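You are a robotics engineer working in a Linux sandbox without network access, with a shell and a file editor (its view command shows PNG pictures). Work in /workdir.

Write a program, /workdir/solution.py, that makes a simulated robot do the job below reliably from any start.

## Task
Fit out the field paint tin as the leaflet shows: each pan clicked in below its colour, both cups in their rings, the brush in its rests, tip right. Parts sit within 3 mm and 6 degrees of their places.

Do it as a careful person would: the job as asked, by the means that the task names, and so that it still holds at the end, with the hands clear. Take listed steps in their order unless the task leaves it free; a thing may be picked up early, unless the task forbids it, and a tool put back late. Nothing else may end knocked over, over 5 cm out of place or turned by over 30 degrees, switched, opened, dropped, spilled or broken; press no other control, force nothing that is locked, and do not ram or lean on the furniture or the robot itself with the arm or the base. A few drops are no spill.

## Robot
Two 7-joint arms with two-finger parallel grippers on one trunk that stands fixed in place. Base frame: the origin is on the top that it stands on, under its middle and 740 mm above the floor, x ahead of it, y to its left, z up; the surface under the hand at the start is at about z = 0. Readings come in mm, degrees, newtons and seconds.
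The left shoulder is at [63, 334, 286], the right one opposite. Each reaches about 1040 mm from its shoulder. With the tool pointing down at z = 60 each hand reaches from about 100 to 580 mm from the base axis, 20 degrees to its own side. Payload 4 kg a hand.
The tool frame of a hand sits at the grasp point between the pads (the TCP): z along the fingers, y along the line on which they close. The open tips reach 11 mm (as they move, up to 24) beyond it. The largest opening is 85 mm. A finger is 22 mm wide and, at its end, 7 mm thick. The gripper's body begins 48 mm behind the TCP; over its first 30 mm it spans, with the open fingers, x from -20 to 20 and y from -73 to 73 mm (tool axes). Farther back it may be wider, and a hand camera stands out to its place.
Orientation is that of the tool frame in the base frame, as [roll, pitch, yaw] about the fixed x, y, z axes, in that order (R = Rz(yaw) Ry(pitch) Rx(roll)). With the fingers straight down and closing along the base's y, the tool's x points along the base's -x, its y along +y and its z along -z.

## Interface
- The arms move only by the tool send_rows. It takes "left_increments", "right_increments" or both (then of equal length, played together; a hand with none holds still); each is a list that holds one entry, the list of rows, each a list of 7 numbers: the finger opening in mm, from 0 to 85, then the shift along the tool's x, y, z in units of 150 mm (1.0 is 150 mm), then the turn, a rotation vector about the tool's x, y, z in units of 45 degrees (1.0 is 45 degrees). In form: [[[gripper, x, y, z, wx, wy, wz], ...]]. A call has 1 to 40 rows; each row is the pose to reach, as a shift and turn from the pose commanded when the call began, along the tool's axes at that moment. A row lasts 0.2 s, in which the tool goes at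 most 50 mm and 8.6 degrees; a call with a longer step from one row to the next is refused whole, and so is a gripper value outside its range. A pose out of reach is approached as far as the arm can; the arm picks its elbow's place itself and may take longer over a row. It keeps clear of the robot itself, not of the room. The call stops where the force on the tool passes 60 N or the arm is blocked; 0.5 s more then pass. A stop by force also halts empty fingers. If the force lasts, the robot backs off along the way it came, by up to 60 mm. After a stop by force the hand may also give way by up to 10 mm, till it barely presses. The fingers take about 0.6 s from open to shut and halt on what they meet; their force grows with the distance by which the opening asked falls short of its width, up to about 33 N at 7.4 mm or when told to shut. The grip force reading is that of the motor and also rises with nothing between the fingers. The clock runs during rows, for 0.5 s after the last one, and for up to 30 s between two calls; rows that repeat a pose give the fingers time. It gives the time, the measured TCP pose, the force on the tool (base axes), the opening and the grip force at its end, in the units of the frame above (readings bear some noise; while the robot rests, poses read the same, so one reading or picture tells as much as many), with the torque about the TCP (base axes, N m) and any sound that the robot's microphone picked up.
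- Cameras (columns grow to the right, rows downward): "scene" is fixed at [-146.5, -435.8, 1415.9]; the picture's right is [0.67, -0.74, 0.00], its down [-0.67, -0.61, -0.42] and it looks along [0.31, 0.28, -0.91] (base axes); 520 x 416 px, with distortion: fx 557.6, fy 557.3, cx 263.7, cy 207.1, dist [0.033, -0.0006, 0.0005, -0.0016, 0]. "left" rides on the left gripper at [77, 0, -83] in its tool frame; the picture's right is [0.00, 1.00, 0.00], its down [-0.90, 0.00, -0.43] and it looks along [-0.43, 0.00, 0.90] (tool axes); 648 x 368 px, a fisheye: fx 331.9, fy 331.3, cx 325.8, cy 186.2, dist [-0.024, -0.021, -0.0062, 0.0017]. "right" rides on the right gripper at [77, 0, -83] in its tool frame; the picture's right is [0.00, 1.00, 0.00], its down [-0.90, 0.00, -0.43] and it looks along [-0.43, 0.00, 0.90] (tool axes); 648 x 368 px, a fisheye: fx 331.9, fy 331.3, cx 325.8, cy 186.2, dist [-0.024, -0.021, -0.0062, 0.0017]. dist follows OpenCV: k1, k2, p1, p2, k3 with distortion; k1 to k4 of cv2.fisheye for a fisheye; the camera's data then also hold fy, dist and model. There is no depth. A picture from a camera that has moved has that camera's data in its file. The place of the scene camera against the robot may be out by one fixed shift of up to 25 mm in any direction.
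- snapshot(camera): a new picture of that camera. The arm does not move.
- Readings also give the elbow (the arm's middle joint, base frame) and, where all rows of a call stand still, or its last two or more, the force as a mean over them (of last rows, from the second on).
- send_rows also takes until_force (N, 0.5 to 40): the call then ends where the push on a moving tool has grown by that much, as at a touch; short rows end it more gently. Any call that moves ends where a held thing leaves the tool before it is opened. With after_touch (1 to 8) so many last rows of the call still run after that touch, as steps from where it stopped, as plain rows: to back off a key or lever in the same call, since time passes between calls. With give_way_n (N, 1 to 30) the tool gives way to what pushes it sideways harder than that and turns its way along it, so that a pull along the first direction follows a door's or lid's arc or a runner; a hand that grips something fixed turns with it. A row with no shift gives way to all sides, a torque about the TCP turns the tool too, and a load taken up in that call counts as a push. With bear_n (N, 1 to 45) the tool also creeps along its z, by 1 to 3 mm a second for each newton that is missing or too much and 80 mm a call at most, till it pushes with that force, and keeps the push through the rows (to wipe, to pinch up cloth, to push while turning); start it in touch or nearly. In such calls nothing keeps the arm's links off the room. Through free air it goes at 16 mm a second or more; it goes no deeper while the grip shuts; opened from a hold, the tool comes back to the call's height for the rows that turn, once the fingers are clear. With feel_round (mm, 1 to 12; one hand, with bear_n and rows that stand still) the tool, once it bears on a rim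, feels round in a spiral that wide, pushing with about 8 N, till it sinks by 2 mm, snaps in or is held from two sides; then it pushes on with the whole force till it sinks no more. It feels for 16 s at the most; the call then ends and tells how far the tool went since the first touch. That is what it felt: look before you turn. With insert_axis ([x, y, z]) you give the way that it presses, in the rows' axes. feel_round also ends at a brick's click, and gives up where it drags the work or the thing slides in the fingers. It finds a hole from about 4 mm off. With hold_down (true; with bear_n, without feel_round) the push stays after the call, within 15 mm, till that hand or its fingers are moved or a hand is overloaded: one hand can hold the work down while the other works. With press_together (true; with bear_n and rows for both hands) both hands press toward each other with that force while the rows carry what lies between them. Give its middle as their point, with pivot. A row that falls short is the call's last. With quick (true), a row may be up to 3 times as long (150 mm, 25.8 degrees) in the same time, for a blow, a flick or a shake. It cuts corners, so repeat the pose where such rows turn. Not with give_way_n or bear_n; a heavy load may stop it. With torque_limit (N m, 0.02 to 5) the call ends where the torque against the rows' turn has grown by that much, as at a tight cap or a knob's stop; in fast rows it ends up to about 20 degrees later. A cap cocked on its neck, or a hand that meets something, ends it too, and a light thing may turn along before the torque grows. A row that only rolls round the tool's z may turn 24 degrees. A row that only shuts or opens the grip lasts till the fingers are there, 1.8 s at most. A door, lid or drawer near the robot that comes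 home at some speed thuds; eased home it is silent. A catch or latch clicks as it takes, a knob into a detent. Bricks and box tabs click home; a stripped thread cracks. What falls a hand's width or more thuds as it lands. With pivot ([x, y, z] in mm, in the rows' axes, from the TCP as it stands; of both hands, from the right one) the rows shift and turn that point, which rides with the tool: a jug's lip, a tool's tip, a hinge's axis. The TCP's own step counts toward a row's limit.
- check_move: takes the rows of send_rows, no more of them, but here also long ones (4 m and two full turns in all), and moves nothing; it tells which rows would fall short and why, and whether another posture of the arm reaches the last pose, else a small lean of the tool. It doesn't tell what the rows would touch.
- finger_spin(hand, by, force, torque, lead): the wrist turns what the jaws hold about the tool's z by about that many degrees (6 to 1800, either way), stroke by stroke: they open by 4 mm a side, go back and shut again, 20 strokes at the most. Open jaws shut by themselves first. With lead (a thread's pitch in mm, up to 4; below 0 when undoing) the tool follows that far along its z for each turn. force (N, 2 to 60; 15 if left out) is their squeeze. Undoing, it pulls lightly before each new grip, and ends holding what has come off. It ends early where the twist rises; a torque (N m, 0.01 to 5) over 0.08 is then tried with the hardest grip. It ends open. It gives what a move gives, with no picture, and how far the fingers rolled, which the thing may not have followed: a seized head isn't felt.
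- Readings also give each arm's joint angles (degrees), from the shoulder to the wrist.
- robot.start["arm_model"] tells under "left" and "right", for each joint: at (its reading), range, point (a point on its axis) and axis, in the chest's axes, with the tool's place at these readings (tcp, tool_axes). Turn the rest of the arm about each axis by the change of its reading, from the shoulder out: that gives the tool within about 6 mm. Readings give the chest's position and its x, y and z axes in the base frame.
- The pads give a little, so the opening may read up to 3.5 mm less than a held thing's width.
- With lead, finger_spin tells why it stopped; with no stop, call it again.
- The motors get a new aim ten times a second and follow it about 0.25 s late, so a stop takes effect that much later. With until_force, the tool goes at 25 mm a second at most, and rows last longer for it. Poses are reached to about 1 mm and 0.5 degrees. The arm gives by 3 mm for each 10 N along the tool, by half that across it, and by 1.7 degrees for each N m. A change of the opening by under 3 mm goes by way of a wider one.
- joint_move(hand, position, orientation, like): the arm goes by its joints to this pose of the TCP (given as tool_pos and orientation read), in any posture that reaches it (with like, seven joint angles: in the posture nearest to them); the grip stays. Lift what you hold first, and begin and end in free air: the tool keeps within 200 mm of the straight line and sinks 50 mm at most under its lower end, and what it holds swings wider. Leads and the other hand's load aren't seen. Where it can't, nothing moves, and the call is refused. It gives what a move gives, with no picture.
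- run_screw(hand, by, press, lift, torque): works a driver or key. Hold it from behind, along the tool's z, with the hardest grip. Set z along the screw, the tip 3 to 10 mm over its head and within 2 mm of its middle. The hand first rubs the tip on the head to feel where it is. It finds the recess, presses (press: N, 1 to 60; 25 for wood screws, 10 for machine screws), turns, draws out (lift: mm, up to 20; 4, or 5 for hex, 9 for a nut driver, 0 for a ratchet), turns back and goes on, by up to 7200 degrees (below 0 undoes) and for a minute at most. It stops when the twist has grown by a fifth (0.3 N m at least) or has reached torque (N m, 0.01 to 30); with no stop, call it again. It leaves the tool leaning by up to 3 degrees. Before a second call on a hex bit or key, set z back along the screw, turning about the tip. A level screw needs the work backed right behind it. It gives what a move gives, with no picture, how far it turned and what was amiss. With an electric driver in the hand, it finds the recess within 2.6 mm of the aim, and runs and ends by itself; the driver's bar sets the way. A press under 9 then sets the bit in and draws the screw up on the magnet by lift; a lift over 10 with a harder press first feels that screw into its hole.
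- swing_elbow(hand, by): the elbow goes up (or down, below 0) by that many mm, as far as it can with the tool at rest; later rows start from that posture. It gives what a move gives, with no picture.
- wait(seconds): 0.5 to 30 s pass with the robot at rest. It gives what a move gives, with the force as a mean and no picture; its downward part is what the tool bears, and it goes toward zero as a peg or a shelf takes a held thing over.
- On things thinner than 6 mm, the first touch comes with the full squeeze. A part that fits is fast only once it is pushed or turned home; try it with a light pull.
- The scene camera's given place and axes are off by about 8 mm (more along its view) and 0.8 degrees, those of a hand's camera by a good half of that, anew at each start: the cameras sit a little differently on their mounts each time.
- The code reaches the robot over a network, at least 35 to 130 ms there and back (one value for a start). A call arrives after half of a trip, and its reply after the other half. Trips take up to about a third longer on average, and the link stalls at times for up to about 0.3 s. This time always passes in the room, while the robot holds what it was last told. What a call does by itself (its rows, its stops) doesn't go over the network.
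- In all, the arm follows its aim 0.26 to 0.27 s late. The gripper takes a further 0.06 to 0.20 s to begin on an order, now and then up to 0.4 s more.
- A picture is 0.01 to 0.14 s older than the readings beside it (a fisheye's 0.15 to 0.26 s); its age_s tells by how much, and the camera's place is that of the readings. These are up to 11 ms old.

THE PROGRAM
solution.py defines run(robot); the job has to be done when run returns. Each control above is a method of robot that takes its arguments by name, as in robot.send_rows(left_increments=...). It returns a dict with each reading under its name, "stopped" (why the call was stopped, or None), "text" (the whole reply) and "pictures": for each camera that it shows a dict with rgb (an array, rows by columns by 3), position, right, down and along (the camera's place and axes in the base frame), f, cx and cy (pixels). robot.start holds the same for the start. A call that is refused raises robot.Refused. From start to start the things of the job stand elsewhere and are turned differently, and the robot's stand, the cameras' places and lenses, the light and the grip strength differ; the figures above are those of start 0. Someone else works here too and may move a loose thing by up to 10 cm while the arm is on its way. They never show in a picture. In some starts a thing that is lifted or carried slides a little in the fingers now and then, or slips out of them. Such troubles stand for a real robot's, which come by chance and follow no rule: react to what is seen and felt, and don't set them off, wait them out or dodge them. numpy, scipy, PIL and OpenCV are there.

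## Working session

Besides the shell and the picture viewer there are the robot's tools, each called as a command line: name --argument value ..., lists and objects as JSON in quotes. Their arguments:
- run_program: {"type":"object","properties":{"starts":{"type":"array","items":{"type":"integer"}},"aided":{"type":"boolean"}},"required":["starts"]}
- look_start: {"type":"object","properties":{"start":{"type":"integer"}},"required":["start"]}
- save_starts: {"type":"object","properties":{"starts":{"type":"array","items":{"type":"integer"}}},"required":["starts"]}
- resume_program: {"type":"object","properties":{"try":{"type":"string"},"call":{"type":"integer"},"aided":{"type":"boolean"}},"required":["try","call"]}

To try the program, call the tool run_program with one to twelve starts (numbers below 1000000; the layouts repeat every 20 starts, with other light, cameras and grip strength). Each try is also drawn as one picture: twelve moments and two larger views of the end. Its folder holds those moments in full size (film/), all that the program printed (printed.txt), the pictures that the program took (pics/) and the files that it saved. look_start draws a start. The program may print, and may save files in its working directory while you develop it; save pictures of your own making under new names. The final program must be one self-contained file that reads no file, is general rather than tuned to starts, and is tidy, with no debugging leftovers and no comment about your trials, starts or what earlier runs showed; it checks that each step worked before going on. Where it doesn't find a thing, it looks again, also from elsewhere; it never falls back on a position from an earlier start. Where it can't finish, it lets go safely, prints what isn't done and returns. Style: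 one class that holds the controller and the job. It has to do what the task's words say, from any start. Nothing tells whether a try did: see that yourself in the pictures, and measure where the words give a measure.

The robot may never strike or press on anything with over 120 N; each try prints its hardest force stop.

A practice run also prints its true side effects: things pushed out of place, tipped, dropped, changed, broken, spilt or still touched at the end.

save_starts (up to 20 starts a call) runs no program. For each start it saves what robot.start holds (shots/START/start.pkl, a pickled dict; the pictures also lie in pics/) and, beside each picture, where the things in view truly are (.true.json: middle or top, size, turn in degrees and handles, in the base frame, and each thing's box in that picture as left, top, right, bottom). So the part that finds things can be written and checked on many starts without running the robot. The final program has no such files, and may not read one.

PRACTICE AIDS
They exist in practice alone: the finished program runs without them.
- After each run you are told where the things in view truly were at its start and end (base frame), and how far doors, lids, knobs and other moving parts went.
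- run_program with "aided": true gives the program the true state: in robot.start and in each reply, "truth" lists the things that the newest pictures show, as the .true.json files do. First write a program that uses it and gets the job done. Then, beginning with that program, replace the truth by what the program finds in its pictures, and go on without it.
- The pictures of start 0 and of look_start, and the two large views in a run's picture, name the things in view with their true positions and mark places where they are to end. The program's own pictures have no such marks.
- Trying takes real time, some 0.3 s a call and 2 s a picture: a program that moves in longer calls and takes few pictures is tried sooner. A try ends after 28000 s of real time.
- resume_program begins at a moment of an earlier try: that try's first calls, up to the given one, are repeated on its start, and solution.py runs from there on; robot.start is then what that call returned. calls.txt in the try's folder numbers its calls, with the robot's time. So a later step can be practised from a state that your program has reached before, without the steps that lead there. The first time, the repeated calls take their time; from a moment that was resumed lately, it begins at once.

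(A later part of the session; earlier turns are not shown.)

```bash
cd /workdir; d=$(ls -d runs/* | tail -1); cut -c1-260 $d/printed.txt | sed 's/ None \[\]//' | awk '{ if ($0 ~ /F \[[-0-9.]+, [-0-9.]+, -?[01]\.[0-9]\]/ && $0 !~ /grip|over|ound|lick/ ) next; print }' | head -120
```

```text
right True [-17.3   7.7   1.  113.6  -0.2  58.7  63.4]
left True [ 10.3   6.2   2.6 115.3  -0.4  58.6  37.4]
left yellow grip t 21.6 [320.3, 179.9, 48.7] F [0.4, 0.4, 0.4] T [-0.04, 0.0, 0.02] op 36.0
left yellow over t 25.7 [321.0, -25.5, 59.5] F [-0.1, -0.2, -0.4] T [0.01, -0.02, -0.03] op 36.0
left yellow 1.0 t 33.1 [320.7, -25.7, 53.0] F [1.2, -1.6, 2.8] T [0.13, 0.0, 0.01] op 36.0 None ['heard: snap']
left yellow -0.3 t 34.3 [320.8, -25.7, 53.0] F [0.0, 0.9, 4.1] T [0.1, 0.01, -0.02] op 36.0
left yellow -1.6 t 35.5 [320.8, -25.7, 53.0] F [-0.3, 1.0, 6.8] T [0.11, 0.01, 0.01] op 36.0
left yellow -2.9 t 36.7 [320.8, -25.7, 53.0] F [-0.3, 1.8, 10.0] T [0.19, 0.04, 0.0] op 36.0
left yellow -4.2 t 37.9 [320.8, -25.7, 53.0] F [-1.1, 2.1, 13.7] T [0.2, 0.07, -0.01] op 36.0
left yellow -5.5 t 39.1 [320.8, -25.8, 53.0] F [-1.2, 2.3, 16.2] T [0.25, 0.09, 0.02] op 36.0
left yellow -6.8 t 40.4 [320.8, -25.8, 53.0] F [-2.7, 3.6, 18.4] T [0.21, 0.1, -0.01] op 36.0
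[{'name': 'yellow paint pan', 'centre': [321.0, -25.0, 29.0], 'size': [22.0, 36.0, 14.0], 'yaw': -90.0, 'tilt': 0, 'foot_top_z': [22.0, 36.0]}, {'name': 'field paint tin', 'centre': [305.0, -129.0, 26.0], 'size': [365.0, 116.0, 16.0], 'yaw': -90.0, 'tilt': 0, 
left pink grip t 53.5 [389.3, 179.9, 49.8] F [0.5, -0.2, 0.7] T [0.03, -0.04, -0.02] op 36.1
left pink over t 58.7 [320.1, -103.0, 60.2] F [-0.2, 0.5, -0.7] T [0.01, 0.01, -0.05] op 36.1
left pink 3.6 t 63.6 [321.2, -103.7, 54.8] F [-0.4, 1.0, 2.0] T [0.04, 0.01, -0.04] op 36.1
left pink 1.0 t 66.0 [321.2, -103.9, 53.8] F [-1.7, 1.8, 4.6] T [0.08, -0.14, 0.06] op 36.1
left pink -0.3 t 67.2 [321.3, -104.1, 53.8] F [-2.2, 1.8, 6.1] T [0.1, -0.14, 0.03] op 36.1
left pink -1.6 t 68.5 [321.3, -104.1, 53.8] F [-2.2, 3.0, 9.1] T [0.17, -0.16, 0.01] op 36.1
left pink -2.9 t 69.7 [321.4, -104.1, 53.8] F [-3.8, 1.6, 11.5] T [0.17, -0.14, 0.04] op 36.1
left pink -4.2 t 70.9 [321.4, -104.2, 53.8] F [-2.5, 5.3, 13.6] T [0.2, -0.12, 0.03] op 36.1
left pink -5.5 t 72.1 [321.4, -104.2, 53.8] F [-2.1, 3.7, 14.2] T [0.19, -0.08, 0.02] op 36.1
left pink -6.8 t 73.3 [321.4, -104.2, 53.8] F [-3.8, 7.1, 18.4] T [0.2, -0.1, 0.04] op 36.1
[{'name': 'pink paint pan', 'centre': [322.0, -104.0, 29.0], 'size': [22.0, 36.0, 14.0], 'yaw': -90.0, 'tilt': 0, 'foot_top_z': [22.0, 36.0]}, {'name': 'field paint tin', 'centre': [306.0, -130.0, 26.0], 'size': [365.0, 116.0, 16.0], 'yaw': -90.0, 'tilt': 0, '
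right purple grip t 87.0 [378.5, -430.9, 50.2] F [0.3, -0.9, 0.7] T [-0.01, -0.01, 0.01] op 36.2
right purple over t 92.9 [319.8, -129.6, 60.3] F [-0.7, -0.2, -1.5] T [-0.01, 0.01, 0.01] op 36.2
right purple 6.2 t 95.4 [320.5, -129.1, 58.2] F [0.3, -2.4, 3.9] T [-0.07, 0.01, -0.02] op 36.2
right purple 2.3 t 99.1 [321.2, -130.0, 54.3] F [0.8, -3.5, 3.1] T [-0.1, -0.13, 0.03] op 36.2 None ['heard: snap']
right purple 1.0 t 100.3 [321.2, -130.0, 54.3] F [2.1, -3.5, 4.6] T [-0.12, -0.09, -0.01] op 36.2
right purple -0.3 t 101.5 [321.2, -130.0, 54.2] F [0.9, -3.6, 10.2] T [-0.11, -0.07, 0.02] op 36.2
right purple -1.6 t 102.7 [321.2, -130.0, 54.2] F [0.1, -4.4, 13.1] T [-0.11, -0.04, 0.04] op 36.2
right purple -2.9 t 103.9 [321.2, -130.0, 54.2] F [0.5, -4.8, 14.5] T [-0.13, -0.05, 0.01] op 36.2
right purple -4.2 t 105.1 [321.2, -130.0, 54.2] F [-1.5, -3.2, 18.1] T [-0.12, 0.0, 0.03] op 36.2
[{'name': 'purple paint pan', 'centre': [321.0, -130.0, 29.0], 'size': [22.0, 36.0, 14.0], 'yaw': -90.0, 'tilt': 0, 'foot_top_z': [22.0, 36.0]}, {'name': 'field paint tin', 'centre': [305.0, -130.0, 26.0], 'size': [365.0, 116.0, 16.0], 'yaw': -90.0, 'tilt': 0,
left blue grip t 118.3 [379.5, 110.9, 49.0] F [0.5, -0.1, 0.2] T [0.0, 0.02, 0.01] op 36.1
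left blue over t 122.8 [322.1, -155.3, 60.0] F [-0.2, -0.4, -0.3] T [0.01, -0.02, 0.01] op 36.1
left blue 1.0 t 130.2 [322.0, -155.6, 53.8] F [-1.4, 1.2, 2.3] T [0.04, 0.0, 0.01] op 36.1
left blue -0.3 t 131.4 [321.6, -155.3, 53.0] F [-2.0, 2.1, 5.8] T [0.05, -0.01, -0.04] op 36.1 None ['heard: snap']
left blue -1.6 t 132.6 [321.6, -155.4, 53.0] F [-3.6, 3.6, 7.5] T [0.05, -0.03, -0.02] op 36.1
left blue -2.9 t 133.8 [321.6, -155.4, 53.0] F [-2.8, 3.6, 9.2] T [0.02, 0.01, -0.06] op 36.1
left blue -4.2 t 135.1 [321.6, -155.4, 53.0] F [-3.3, 6.1, 12.5] T [0.08, -0.01, -0.03] op 36.1
left blue -5.5 t 136.3 [321.6, -155.4, 53.0] F [-4.4, 6.0, 13.5] T [0.02, 0.0, -0.05] op 36.1
left blue -6.8 t 137.5 [321.6, -155.5, 53.0] F [-4.9, 7.0, 15.9] T [0.1, -0.02, 0.0] op 36.1
left blue -8.1 t 138.7 [321.6, -155.5, 53.0] F [-4.6, 8.9, 19.4] T [0.14, 0.04, -0.07] op 36.1
[{'name': 'blue paint pan', 'centre': [322.0, -157.0, 29.0], 'size': [22.0, 36.0, 14.0], 'yaw': -90.0, 'tilt': 0, 'foot_top_z': [22.0, 36.0]}, {'name': 'field paint tin', 'centre': [306.0, -131.0, 26.0], 'size': [365.0, 116.0, 16.0], 'yaw': -90.0, 'tilt': 0, '
left teal grip t 155.9 [189.1, 65.6, 48.3] F [-0.1, 0.3, -0.1] T [-0.01, -0.02, -0.01] op 36.2
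left teal over t 164.1 [322.3, -181.0, 59.0] F [-0.7, -0.4, 0.2] T [0.01, -0.01, -0.01] op 36.2
left teal 1.0 t 171.5 [322.0, -181.5, 53.2] F [-0.6, -0.3, 2.0] T [0.03, -0.01, 0.0] op 36.2
left teal -0.3 t 172.7 [321.7, -181.5, 52.4] F [-1.6, -1.2, 3.6] T [0.06, 0.1, 0.0] op 36.2 None ['heard: snap']
left teal -1.6 t 173.9 [321.7, -181.5, 52.4] F [-2.3, 0.4, 5.4] T [0.06, 0.11, 0.0] op 36.2
left teal -2.9 t 175.1 [321.8, -181.5, 52.4] F [-1.8, 1.5, 8.4] T [0.09, 0.11, 0.0] op 36.2
left teal -4.2 t 176.3 [321.8, -181.5, 52.4] F [-2.3, 2.4, 9.3] T [0.1, 0.14, -0.01] op 36.2
left teal -5.5 t 177.6 [321.8, -181.5, 52.4] F [-1.8, 2.1, 12.3] T [0.15, 0.15, 0.02] op 36.2
left teal -6.8 t 178.8 [321.8, -181.5, 52.4] F [-3.1, 3.1, 14.7] T [0.18, 0.15, -0.07] op 36.2
left teal -8.1 t 180.0 [321.8, -181.5, 52.4] F [-3.1, 3.4, 15.7] T [0.2, 0.18, -0.02] op 36.2
left teal -9.4 t 181.2 [321.8, -181.6, 52.4] F [-2.8, 5.3, 19.6] T [0.22, 0.2, -0.05] op 36.2
[{'name': 'teal paint pan', 'centre': [321.0, -182.0, 29.0], 'size': [22.0, 36.0, 14.0], 'yaw': 90.0, 'tilt': 0, 'foot_top_z': [22.0, 36.0]}, {'name': 'field paint tin', 'centre': [305.0, -130.0, 26.0], 'size': [365.0, 116.0, 16.0], 'yaw': -90.0, 'tilt': 0, 'f
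right green grip t 195.4 [309.7, -429.2, 48.1] F [0.1, -0.1, 0.5] T [0.0, -0.03, 0.01] op 36.2
right green over t 201.2 [321.2, -205.5, 59.7] F [0.2, 0.0, -1.3] T [0.01, 0.0, 0.05] op 36.2
right green 6.2 t 203.8 [321.4, -205.7, 56.9] F [1.1, 0.5, 2.8] T [0.03, -0.02, -0.02] op 36.2
right green 4.9 t 205.0 [321.3, -205.9, 56.9] F [0.2, 0.1, 3.4] T [0.04, 0.02, -0.01] op 36.2
right green 3.6 t 206.2 [321.3, -205.9, 56.8] F [0.4, -0.7, 8.8] T [0.08, -0.04, -0.02] op 36.2
right green 2.3 t 207.4 [321.5, -205.8, 56.7] F [0.1, -0.4, 11.0] T [0.07, 0.02, 0.01] op 36.2
right green 1.0 t 208.6 [321.5, -205.9, 56.7] F [0.6, 0.2, 13.5] T [0.12, 0.04, -0.03] op 36.2
right green -0.3 t 209.8 [321.6, -205.9, 56.6] F [-0.4, -0.7, 16.2] T [0.08, 0.1, 0.03] op 36.2
right green -1.6 t 211.0 [321.6, -205.6, 56.5] F [0.5, -1.2, 20.6] T [0.15, 0.05, 0.0] op 36.2
[{'name': 'green paint pan', 'centre': [321.0, -208.0, 30.0], 'size': [22.0, 36.0, 14.0], 'yaw': -91.0, 'tilt': 0, 'foot_top_z': [23.0, 37.0]}, {'name': 'field paint tin', 'centre': [305.0, -130.0, 26.0], 'size': [365.0, 116.0, 16.0], 'yaw': -90.0, 'tilt': 0, 
left brown grip t 223.5 [309.6, 109.9, 49.5] F [-0.7, 0.5, -0.5] T [0.01, -0.01, 0.02] op 36.2
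left brown over t 229.3 [323.0, -233.4, 60.4] F [0.1, -0.3, -0.1] T [0.0, -0.02, 0.02] op 36.2
left brown 4.9 t 233.0 [322.7, -234.6, 56.9] F [-2.2, -0.3, 2.3] T [0.01, 0.04, -0.01] op 36.2
left brown 2.3 t 235.4 [322.2, -234.5, 54.4] F [-3.5, 0.9, 2.8] T [0.01, 0.06, -0.01] op 36.2
left brown 1.0 t 236.7 [321.8, -234.7, 53.4] F [-3.1, 0.3, 2.7] T [-0.02, -0.01, 0.0] op 36.2 None ['heard: snap']
left brown -0.3 t 237.9 [321.8, -234.7, 53.4] F [-3.3, 1.2, 4.1] T [0.0, 0.0, 0.01] op 36.2
left brown -1.6 t 239.1 [321.8, -234.7, 53.4] F [-4.2, 2.6, 6.2] T [-0.06, 0.04, 0.01] op 36.2
left brown -2.9 t 240.3 [321.8, -234.7, 53.4] F [-5.7, 3.5, 8.7] T [0.01, 0.11, 0.02] op 36.2
left brown -4.2 t 241.5 [321.8, -234.7, 53.4] F [-3.8, 3.4, 9.5] T [0.03, 0.13, 0.07] op 36.2
left brown -5.5 t 242.7 [321.8, -234.7, 53.4] F [-3.9, 2.7, 11.0] T [0.09, 0.1, 0.0] op 36.2
left brown -6.8 t 243.9 [321.8, -234.8, 53.4] F [-5.5, 6.2, 14.0] T [0.08, 0.11, 0.0] op 36.2
left brown -8.1 t 245.2 [321.8, -234.8, 53.4] F [-6.8, 7.3, 17.7] T [0.11, 0.14, 0.0] op 36.2
left brown -9.4 t 246.4 [321.8, -234.8, 53.4] F [-5.1, 6.6, 19.6] T [0.14, 0.14, 0.03] op 36.2
[{'name': 'brown paint pan', 'centre': [322.0, -235.0, 29.0], 'size': [22.0, 36.0, 14.0], 'yaw': -90.0, 'tilt': 0, 'foot_top_z': [22.0, 36.0]}, {'name': 'field paint tin', 'centre': [306.0, -131.0, 26.0], 'size': [365.0, 116.0, 16.0], 'yaw': -90.0, 'tilt': 0, 
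```

```bash
cd /workdir; ls; cat src/00_head.py; cat src/10_arm.py
```

```text
dev
pics
runs
shots
solution.py
src
start0
view
"""Fit out the field paint tin: nine pans below their colours, two cups, then the brush.

Lengths are in mm and angles in degrees. Poses are 4 x 4 matrices in the base frame. The tin's
frame lies on the table under the tin's middle, x toward the lid and y to the left.
"""
from types import SimpleNamespace as Record

import cv2
import numpy as np
from scipy.optimize import least_squares, linear_sum_assignment
from scipy.spatial.transform import Rotation

HANDS = ("left", "right")
X, Y, Z = np.eye(3)

# The tin and its surroundings, in the tin's frame.
BOARD_TOP, TIN_FLOOR, RAIL_TOP = 18.0, 20.0, 26.0
BOARD = (-125.0, 205.0, -380.0, 380.0)
PITCH, BAY_X = 26.0, 16.0
CHART, SWATCH = np.array([96.0, 0.0, 28.7]), (46.5, 20.4)
RING_Y = 158.3
BRUSH_PLACE = np.array([-34.0, -11.5, 30.0])
FIXTURES = [  # boxes as x, y and z ranges
    (-900, 900, -1500, 1500, -100, 0),  # table
    (*BOARD, 0, BOARD_TOP),
    (-58, 58, -126, 126, 0, TIN_FLOOR), (-5, 38, -119, 119, 0, RAIL_TOP),
    (-58, -54, -126, 126, 0, 34), (54, 64, -126, 126, 0, 34),  # the tin's and the lid's walls
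    (-58, 178, 122, 126, 0, 34), (-58, 178, -126, -122, 0, 34), (173, 180, -126, 126, 0, 34),
    (60, 178, -126, 126, 0, CHART[2]),
    (-43, -25, 41, 49, 0, 32), (-43, -25, -34, -26, 0, 32),  # the brush's rests
    (-24, 24, 126, 187, 0, 30), (-24, 24, -187, -126, 0, 30),  # rings
    (-66, -58, -40, 40, 0, 26), (-66, -40, 110, 135, 0, 26), (-66, -40, -135, -110, 0, 26),
    (30, 60, 126, 135, 0, 26), (30, 60, -135, -126, 0, 26),  # cleats
    (-22, -10, -242, -208, 0, 27), (58, 70, -242, -208, 0, 27),  # the brush's stand
    *[(218 + 0.48 * z, 450, 60, 570, 0, z + 28) for z in range(0, 270, 28)],  # leaflet
    (220, 450, -720, 0, 0, 125),  # trays
    (445, 900, -1500, 1500, 0, 2000), (-900, 900, 618, 900, 0, 2000),  # room walls
]
TRUNK = [((0, 0, 0), (0, 0, 20), 52), ((-90, 0, 98), (48, 0, 98), 34),  # capsules, base frame
         ((0, 0, 100), (-140, 0, 760), 24), ((-140, 0, 760), (-140, 0, 900), 130)]

# The parts. A pan's and a cup's z is up, a pan's y its length; the brush's x points to its tip.
HALF = {"pan": np.array([11.0, 18.0, 7.0]), "cup": np.array([20.0, 20.0, 17.0]),
        "brush": np.array([76.5, 6.0, 6.0])}

# The hand camera in the tool's frame.
LENS, SIGHT = np.array([77.0, 0.0, -83.0]), np.array([-0.43, 0.0, 0.903])


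def turn(axis, angle):
    return Rotation.from_rotvec(np.multiply(axis, angle), degrees=True).as_matrix()


def pose(position=(0, 0, 0), axes=np.eye(3)):
    result = np.eye(4)
    result[:3, :3], result[:3, 3] = axes, position
    return result


def apply(frame, points):
    return np.asarray(points, float) @ frame[:3, :3].T + frame[:3, 3]


def shifted(frame, shift):
    return pose(shift) @ frame


def unit(vectors):
    return vectors / (np.linalg.norm(vectors, axis=-1, keepdims=True) + 1e-12)


def heading(vector):
    return np.degrees(np.arctan2(vector[1], vector[0]))


def angle_between(a, b):
    return np.degrees(Rotation.from_matrix(a[:3, :3].T @ b[:3, :3]).magnitude())


def distance(a, b):
    return np.linalg.norm(a[:3, 3] - b[:3, 3])


def pointing_down(yaw, lean=0.0):
    """Tool axes with the camera on the side `yaw`; a positive lean raises the camera."""
    return turn(Z, yaw) @ turn(Y, -lean) @ np.diag([1.0, -1.0, -1.0])


def tip_reach(opening):
    """How far the fingertips stand beyond the TCP; the fingers swing on 57.5 mm links."""
    return np.sqrt(57.5 ** 2 - (opening / 2 - 5.5) ** 2) - 33.2


class PaintTinJob:
    """The controller of both arms and the job that they do."""

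    def __init__(self, robot):
        self.robot = robot
        self.state = robot.start
        self.arms = {hand: self.arm_model(hand) for hand in HANDS}
        self.aim = {hand: self.measured(hand) for hand in HANDS}
        self.opening = {hand: min(85.0, self.state[hand + "_opening"]) for hand in HANDS}
        self.held = dict.fromkeys(HANDS)
        self.mount = {hand: np.zeros(6) for hand in HANDS}
        self.tin = None
        self.parts = []

    # ------------------------------------------------------------------ arm geometry

    def arm_model(self, hand):
        """The arm's joint axes, and what the closed-form posture needs of its upright stance."""
        given = self.robot.start["arm_model"][hand]
        chest = pose(self.state["chest position"], np.array(self.state["chest axes"]).T)
        arm = Record(at=np.array(given["at"]), limits=np.array(given["range"]),
                     points=apply(chest, given["point"]),
                     axes=unit(np.array(given["axis"]) @ chest[:3, :3].T),
                     tool=chest @ pose(given["tcp"], np.array(given["tool_axes"]).T))
        tools, points, axes = self.forward(arm, np.zeros((1, 7)))
        arm.upright = tools[0, :3, :3]
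        arm.signs = np.sign(axes[0] @ (Y + Z))
        arm.shoulder = np.append(points[0, 0, :2], points[0, 1, 2])
        arm.upper, arm.fore = np.diff(points[0, [1, 3, 5], 2])
        arm.hand = tools[0, 2, 3] - points[0, 5, 2]
        return arm

    @staticmethod
    def forward(arm, postures):
        """Tool poses, joint points and joint axes for rows of joint angles."""
        frames = np.tile(np.eye(4), (len(postures), 1, 1))
        points, axes = [], []
        for k, (point, axis) in enumerate(zip(arm.points, arm.axes)):
            points.append(frames[:, :3, :3] @ point + frames[:, :3, 3])
            axes.append(frames[:, :3, :3] @ axis)
            step = np.tile(np.eye(4), (len(postures), 1, 1))
            step[:, :3, :3] = turn(axis, (postures[:, k] - arm.at[k])[:, None])
            step[:, :3, 3] = point - step[:, :3, :3] @ point
            frames = frames @ step
        return frames @ arm.tool, np.stack(points, 1), np.stack(axes, 1)

    def solve_posture(self, hand, target, swivel):
        """Joint angles for a tool pose with the third joint at `swivel`, or None."""
        arm = self.arms[hand]
        wrist = target[:3, 3] - arm.hand * target[:3, 2] - arm.shoulder
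        for _ in range(2):
            cos_elbow = (wrist @ wrist - arm.upper ** 2 - arm.fore ** 2) / (2 * arm.upper * arm.fore)
            if abs(cos_elbow) >= 1:
                return None
            elbow = np.degrees(np.arccos(cos_elbow))
            bend = turn(Z, swivel) @ turn(Y, elbow)
            reach = arm.upper * Z + arm.fore * bend[:, 2]
            outward = reach[0] ** 2 + reach[2] ** 2 - wrist[2] ** 2
            if outward <= 0:
                return None
            outward = np.sqrt(outward)
            lift = heading((wrist[2], outward)) - heading((reach[2], reach[0]))
            pan = heading(wrist) - heading((outward, reach[1]))
            rest = (turn(Z, pan) @ turn(Y, lift) @ bend).T @ target[:3, :3] @ arm.upright.T
            roll, pitch = heading(rest[:, 2]), np.degrees(np.arccos(np.clip(rest[2, 2], -1, 1)))
            spin = heading((-rest[2, 0], rest[2, 1]))
            angles = np.array([pan, lift, swivel, elbow, roll, pitch, spin]) * arm.signs
            angles = (angles + 180) % 360 - 180
            wrist = wrist + target[:3, 3] - self.forward(arm, angles[None])[0][0, :3, 3]
        return angles

    def limit_room(self, hand, angles):
        """Degrees left to the nearest joint limit; the elbow may come closer than the rest."""
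        low, high = self.arms[hand].limits.T
        return np.min(np.minimum(angles - low, high - angles) * [1, 1, 1, 4, 1, 1.5, 1])

    def posture(self, hand, target, swivels=(0, 25, -25, 50, -50)):
        """An elbow-up posture for a tool pose, off the limits and off the room, or None."""
        for swivel in swivels:
            angles = self.solve_posture(hand, target, swivel)
            if angles is not None and self.limit_room(hand, angles) > 12 \
                    and self.arm_clearance(hand, angles[None]) > 10:
                return angles
        return None

    # ------------------------------------------------------------------ clearances

    @staticmethod
    def finger_points(opening):
        half, tip = opening / 2, tip_reach(opening)
        rows = [(x, y, z) for x in (-11, -5.5, 0, 5.5, 11) for y in (0, 7.5) for z in (0, 6, 13, 21, 30)]
        rows += [(x, y, z) for x in (-8, 8) for y, z in ((11, 20), (16, 28))]
        rows += [(x, y, z) for x, y, z in ((-20, 12, 42), (20, 12, 42), (-14, 31, 44), (14, 31, 44))]
        return np.array([(x, side * (half + y), tip - z, 0) for x, y, z in rows for side in (-1, 1)])

    @staticmethod
    def hand_spheres(opening):
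        """The gripper's body, the camera and the wrist as (x, y, z, radius) in the tool's frame."""
        span = max(42.0, opening / 2 + 11)
        return np.array([(0, y * span, z, 21) for y in (-1, -0.5, 0, 0.5, 1) for z in (-62, -80)]
                        + [(0, 0, z, 40) for z in (-105, -135)]
                        + [(0, 0, z, 42) for z in (-175, -215, -260)]
                        + [(80, 0, -88, 23), (62, 0, -120, 20)]
                        + [(55, y, -165, 28) for y in (-26, 0, 26)], float)

    def boxes(self, skip=None):
        """Fixtures and loose parts as (to box frames, half sizes)."""
        ranges = np.array(FIXTURES, float).reshape(-1, 3, 2)
        frames = [self.tin @ pose(middle) for middle in ranges.mean(2)]
        halves = list(np.diff(ranges)[..., 0] / 2)
        for part in self.parts:
            if part is not skip and part.pose is not None:
                frames.append(part.pose)
                halves.append(HALF[part.kind])
        return np.linalg.inv(frames), np.array(halves)

    @staticmethod
    def box_clearance(spheres, boxes):
        inverses, halves = boxes
        local = spheres[:, :3] @ inverses[:, :3, :3].transpose(0, 2, 1) + inverses[:, None, :3, 3]
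        excess = np.abs(local) - halves[:, None]
        gap = np.linalg.norm(np.maximum(excess, 0), axis=2) + np.minimum(excess.max(2), 0)
        return (gap - spheres[:, 3]).min()

    @staticmethod
    def capsule_clearance(spheres, capsules):
        least = np.inf
        for start, end, radius in capsules:
            along, offset = np.subtract(end, start), spheres[:, :3] - start
            share = np.clip(offset @ along / (along @ along), 0, 1)
            gap = np.linalg.norm(offset - share[:, None] * along, axis=1) - spheres[:, 3]
            least = min(least, gap.min() - radius)
        return least

    def robot_capsules(self, hand):
        """The trunk, both arms' bases and the other arm."""
        capsules = list(TRUNK)
        for arm in self.arms.values():
            capsules += [(arm.shoulder * (X + Y), arm.shoulder, 49),
                         (arm.shoulder - 30 * Z, arm.shoulder, 80)]
        other = self.other(hand)
        tools, points, _ = self.forward(self.arms[other], self.angles(other)[None])
        chain = [*points[0, [1, 3, 5]], tools[0, :3, 3]]
        return capsules + [(a, b, radius) for a, b, radius in zip(chain, chain[1:], (60, 60, 95))]

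    @staticmethod
    def placed(spheres, tools):
        tools = np.reshape(tools, (-1, 4, 4))
        centres = spheres[:, :3] @ tools[:, :3, :3].transpose(0, 2, 1) + tools[:, None, :3, 3]
        return np.column_stack([centres.reshape(-1, 3), np.tile(spheres[:, 3], len(tools))])

    def hand_clearance(self, hand, tools, opening, boxes):
        """The least gap between the hand at these poses and anything else; its body needs more."""
        fingers = self.placed(self.finger_points(opening), tools)
        body = self.placed(self.hand_spheres(opening), tools)
        gap = min(self.box_clearance(fingers, boxes), self.box_clearance(body, boxes) - 3)
        return min(gap, self.capsule_clearance(np.vstack([fingers, body]), self.robot_capsules(hand)) - 6)

    def arm_clearance(self, hand, postures):
        """The least gap between the arm's links and the room or the rest of the robot."""
        tools, points, _ = self.forward(self.arms[hand], postures)
        shoulder, elbow, wrist = points[:, 1], points[:, 3], points[:, 5]
        links = [((shoulder + elbow) / 2, 50), (elbow, 72), ((elbow + wrist) / 2, 48), (wrist, 62)]
        spheres = np.vstack([np.column_stack([at, np.full(len(at), radius)]) for at, radius in links])
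        capsules = self.robot_capsules(hand)
        gap = self.capsule_clearance(spheres, TRUNK + capsules[-3:])
        for tool, start, end in zip(tools, shoulder, elbow):
            body = self.placed(self.hand_spheres(self.opening[hand]), tool)
            gap = min(gap, self.capsule_clearance(body, [(start, end, 45)]))
        return gap if self.tin is None else min(gap, self.box_clearance(spheres, self.boxes()))

    # ------------------------------------------------------------------ moving

    @staticmethod
    def other(hand):
        return HANDS[1 - HANDS.index(hand)]

    def measured(self, hand):
        axes = Rotation.from_euler("xyz", self.state[hand + "_orientation"], degrees=True)
        return pose(self.state[hand + "_tool_pos"], axes.as_matrix())

    def angles(self, hand):
        return np.array(self.state[hand + "_joint angles"])

    def rows_to(self, hand, target, opening, step):
        change = np.linalg.inv(self.aim[hand]) @ target
        shift, spin = change[:3, 3], Rotation.from_matrix(change[:3, :3]).as_rotvec(degrees=True)
        count = int(np.clip(np.ceil(max(np.linalg.norm(shift) / step, np.linalg.norm(spin) / 6)), 1, 36))
        return [[float(opening), *(shift * k / count / 150).tolist(), *(spin * k / count / 45).tolist()]
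                for k in range(1, count + 1)]

    def slide(self, hand, target, step=20.0, rest=0, **options):
        """Move the tool in a straight line; True if nothing stopped it."""
        rows = self.rows_to(hand, target, self.opening[hand], step)
        start = self.aim[hand]
        self.state = self.robot.send_rows(**{hand + "_increments": [rows + rows[-1:] * rest]}, **options)
        stopped, now = self.state["stopped"], self.measured(hand)
        if stopped and "row's line" in stopped and angle_between(start, target) < 0.5:
            way = unit(target[:3, 3] - start[:3, 3])
            self.aim[hand] = shifted(start, way * (way @ (now - start)[:3, 3]))
        elif stopped or "fell short" in self.state["text"] or "fall short" in self.state["text"]:
            self.aim[hand] = now
        else:
            self.aim[hand] = target
            return True
        return False

    def set_fingers(self, hand, opening):
        self.opening[hand] = opening
        self.slide(hand, self.aim[hand], rest=1)
        return self.state[hand + "_opening"]

    def reachable(self, hand, target):
        rows = self.rows_to(hand, target, self.opening[hand], 15)
        return "short" not in self.robot.check_move(**{hand + "_increments": [rows]})["text"]

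    def way_is_clear(self, hand, start, end):
        """Whether the joints can run evenly from one posture to the other."""
        count = int(np.clip(np.abs(end - start).max() / 3, 6, 40))
        postures = np.linspace(start, end, count + 1)
        tools = self.forward(self.arms[hand], postures)[0]
        path = tools[:, :3, 3]
        if np.linalg.norm(path - np.linspace(path[0], path[-1], count + 1), axis=1).max() > 150 \
                or path[:, 2].min() < path[[0, -1], 2].min() - 35:
            return False
        if self.arm_clearance(hand, postures[1:]) < min(8, self.arm_clearance(hand, postures[:1]) - 2):
            return False
        if self.tin is None:
            return True
        load = self.held[hand]
        boxes, opening = self.boxes(load and load.part), self.state[hand + "_opening"]

        def gap(poses):
            least = self.hand_clearance(hand, poses, opening, boxes)
            if load:
                least = min(least, self.box_clearance(self.placed(self.outline(load), poses), boxes))
            return least

        return gap(tools[1:-1]) > min(10, gap(tools[[0, -1]]) - 2)

    @staticmethod
    def outline(load):
        """Points round a held part, in the tool's frame."""
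        half = HALF[load.part.kind]
        grid = np.meshgrid(*[np.linspace(-h, h, 2 + int(h / 8)) for h in half])
        points = apply(load.grip, np.stack(grid, -1).reshape(-1, 3))
        return np.column_stack([points, np.zeros(len(points))])

    def route(self, hand, target, goal):
        """Legs (pose, posture) to the target, over higher ground where the direct way is barred."""
        here, start = self.aim[hand], self.angles(hand)
        if self.way_is_clear(hand, start, goal):
            return [(target, goal)]
        between = self.forward(self.arms[hand], np.array([(start + goal) / 2]))[0][0]
        home = self.home(hand)
        for rise in (30, 70, 130):
            up, over = shifted(here, rise * Z), shifted(target, rise * Z)
            middle = shifted(between, rise * Z)
            for stops in ([middle], [over], [up], [up, over], [up, middle, over],
                          [home], [up, home], [home, over], [up, home, over]):
                legs = [(stop, self.posture(hand, stop)) for stop in stops] + [(target, goal)]
                chain = [start] + [angles for _, angles in legs]
                if all(angles is not None for angles in chain) \
                        and all(self.way_is_clear(hand, a, b) for a, b in zip(chain, chain[1:])):
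                    return legs
        return None

    def travel(self, hand, target):
        """Take the tool through free air to a pose, in the elbow-up posture; True if it got there."""
        goal = self.posture(hand, target)
        legs = goal is not None and self.route(hand, target, goal)
        if not legs:
            return False
        for stop, angles in legs:
            orientation = Rotation.from_matrix(stop[:3, :3]).as_euler("xyz", degrees=True)
            try:
                self.state = self.robot.joint_move(hand=hand, position=stop[:3, 3].tolist(),
                                                   orientation=orientation.tolist(), like=angles.tolist())
            except self.robot.Refused as refusal:
                print("DBG refused", hand, stop[:3, 3].round(), refusal)
                return False
            now = self.measured(hand)
            if np.abs(self.angles(hand) - angles).max() > 15: print("DBG posture", angles.round(), self.angles(hand))
            if self.state["stopped"] or distance(now, stop) > 4:
                print("DBG travel stopped", self.state["stopped"], distance(now, stop))
                self.aim[hand] = now
                return False
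            self.aim[hand] = stop
        return True

    def home(self, hand):
        """Where a hand waits: ahead of its own shoulder, clear of the tin and of the other arm."""
        side = np.sign(self.arms[hand].shoulder[1])
        return pose((370, side * (285 if side > 0 else 430), 230), pointing_down(-side * 45))
```

```bash
cd /workdir; cat src/exp1.py; cat dev/cam.py; cat dev/ba2.py; ls runs runs/006_start3
```

```text
def run(robot):
    import pickle, time
    j = PaintTinJob(robot)
    tr = {t['name']: t for t in robot.start['truth']}
    j.tin = pose(tr['field paint tin']['centre'][:2] + [0])
    def log(*a):
        s = j.state; h = a[0]
        print(*a, 't', s['time_s'], s[h+'_tool_pos'], 'F', s[h+'_force'], 'T', s[h+'_wrist_torque'], 'op', s[h+'_opening'], s['stopped'] and s['stopped'][:70], [l for l in s['text'].split('\n') if not l.startswith(('left', 'right', 'chest', 'time', 'stopped'))])
    def snap(h, name):
        r = robot.snapshot(camera=h); d = dict(r['pictures'][h]); d['truth'] = r['truth']; d['tool'] = j.measured(h); d['opening'] = j.state[h+'_opening']
        pickle.dump(d, open(f'v_{name}.pkl', 'wb')); return r['truth']
    for h in ('right', 'left'):
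        print(h, j.travel(h, j.home(h)), j.angles(h))
    names = 'yellow orange red pink purple blue teal green brown'.split()
    offs = {'yellow': (0, 0), 'pink': (0, 0), 'purple': (0, 1), 'blue': (1, 0), 'green': (0, 2), 'brown': (2, 0), 'teal': (1.2, 1.2)}
    for i, n in enumerate(names):
        if n not in offs: continue
        t = tr[n + ' paint pan']; c = np.array(t['centre']); h = 'left' if c[1] > j.tin[1, 3] else 'right'
        sg = 1 if h == 'left' else -1
        yaw = min((t['yaw'], t['yaw'] + 180, t['yaw'] - 180), key=lambda a: abs(a + sg * 60))
        G = pose(c + (7 - 6 + 23) * Z, pointing_down(yaw))
        j.set_fingers(h, 52)
        if not j.travel(h, shifted(G, 45 * Z)): print('no way', n); continue
        snap(h, n + '_pre')
        j.slide(h, G); j.set_fingers(h, 0); log(h, n, 'grip')
        j.slide(h, shifted(G, 40 * Z))
        P = j.tin @ pose((BAY_X + offs[n][0], (4 - i) * PITCH + offs[n][1], TIN_FLOOR + 8 + 23), pointing_down(-90 * sg))
        j.travel(h, shifted(P, 35 * Z)); j.slide(h, shifted(P, 9 * Z), rest=1); snap(h, n + '_over'); log(h, n, 'over')
        for k in range(14):
            j.slide(h, shifted(P, (7.5 - k * 1.3) * Z), rest=2); log(h, n, round(7.5 - k * 1.3, 1))
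            if j.state[h + '_force'][2] > 18: break
        j.slide(h, pose(j.measured(h)[:3, 3], P[:3, :3]))
        j.set_fingers(h, 44); j.slide(h, shifted(P, 45 * Z))
        print([x for x in snap(h, n + '_after') if x['name'] in (n + ' paint pan', 'field paint tin')])
        j.travel(h, j.home(h))
import numpy as np, cv2, pickle
from scipy.spatial.transform import Rotation as Rot
class Cam:
    def __init__(s, d, corr=None):
        s.d=d; s.rgb=d['rgb']; s.p=np.array(d['position'],float)
        R=np.array([d['right'],d['down'],d['along']],float).T
        u,_,vt=np.linalg.svd(R); s.R=u@vt
        s.f=np.array([d['f'],d['fy']]); s.c=np.array([d['cx'],d['cy']]); s.k=np.array(d['dist'])
        if corr is not None:
            s.p=s.p+s.R@corr[:3]; s.R=s.R@Rot.from_rotvec(corr[3:6],degrees=True).as_matrix()
            if len(corr)>6: s.f=s.f*(1+corr[6]/100); s.c=s.c+corr[7:9]
    def proj(s,P):
        q=(np.asarray(P,float)-s.p)@s.R
        r=np.hypot(q[...,0],q[...,1]); t=np.arctan2(r,q[...,2]); t2=t*t;k=s.k
        td=t*(1+t2*(k[0]+t2*(k[1]+t2*(k[2]+t2*k[3]))))
        return q[...,:2]*(td/np.maximum(r,1e-9))[...,None]*s.f+s.c
    def ray(s,uv):
        m=(np.asarray(uv,float)-s.c)/s.f; td=np.linalg.norm(m,axis=-1); t=td.copy();k=s.k
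        for _ in range(12):
            t2=t*t; t=td/(1+t2*(k[0]+t2*(k[1]+t2*(k[2]+t2*k[3]))))
        q=np.concatenate([m*(np.sin(t)/np.maximum(td,1e-9))[...,None],np.cos(t)[...,None]],-1)
        return q@s.R.T
    def hit(s,uv,z):
        r=s.ray(uv); return s.p+r*((z-s.p[2])/r[...,2])[...,None]
    def top(s,x0,x1,y0,y1,z,k=4):
        xs=x1-(np.arange(int((x1-x0)*k))+.5)/k; ys=y1-(np.arange(int((y1-y0)*k))+.5)/k
        X,Y=np.meshgrid(xs,ys,indexing='ij'); uv=s.proj(np.stack([X,Y,np.full_like(X,z)],-1)).astype(np.float32)
        return cv2.remap(s.rgb,uv[...,0],uv[...,1],cv2.INTER_CUBIC)
def ld(f): return pickle.load(open(f,'rb'))
from ba import *
out={}
for h,g0 in (('right',[411,-81.5,23,0,27,21,48]),('left',[404.5,-79.5,23,0,26.2,21,46])):
    D=[ld(f) for f in sorted(glob.glob(f'/workdir/runs/004_start5/v_{h}[01]*.pkl'))]
    for nc in (6,9):
      x=np.r_[g0,np.zeros(nc)].astype(float) if nc==6 else np.r_[x,0,0,0]
      for it,(use,span) in enumerate([([0,1],3),([0,1,2,3],3),([0,1,2,3,4,7],3),(range(16),3),(range(16),2.4),(range(16),2),(range(16),2)]):
        if nc==9 and it<5: continue
        DD=[D[i] for i in use]
        M=[measure(Cam(d,x[7:]),x[:7],span) for d in DD]
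        f=lambda x: np.concatenate([res(Cam(d,x[7:]),x[:7],*m) for d,m in zip(DD,M)]+[x[7:10]/4,x[10:13]/.5])
        s=least_squares(f,x,loss='soft_l1',f_scale=.4); x=s.x
      print(h,x,len(s.fun),np.std(s.fun))
      print('  ',[ (int(m[0].sum()),round(float(np.std(res(Cam(d,x[7:]),x[:7],*m))),2)) for d,m in zip(DD,M) if m[0].sum()])
      out[h,nc]=x
      if nc==6:
        for d,m in zip(DD,M):
          if m[0].sum()>100:
            s=least_squares(lambda c:res(Cam(d,c),x[:7],*m),x[7:],loss='soft_l1',f_scale=.4); print('     ',s.x-x[7:],np.std(s.fun))
pickle.dump(out,open('/workdir/dev/cal5.pkl','wb'))
runs:
002_start14
003_start3
004_start5
005_start5
006_start3

runs/006_start3:
calls.txt
film
film.png
pics
printed.txt
solution.py
v_blue_after.pkl
v_blue_over.pkl
v_blue_pre.pkl
v_brown_after.pkl
v_brown_over.pkl
v_brown_pre.pkl
v_green_after.pkl
v_green_over.pkl
v_green_pre.pkl
v_pink_after.pkl
v_pink_over.pkl
v_pink_pre.pkl
v_purple_after.pkl
v_purple_over.pkl
v_purple_pre.pkl
v_teal_after.pkl
v_teal_over.pkl
v_teal_pre.pkl
v_yellow_after.pkl
v_yellow_over.pkl
v_yellow_pre.pkl
```

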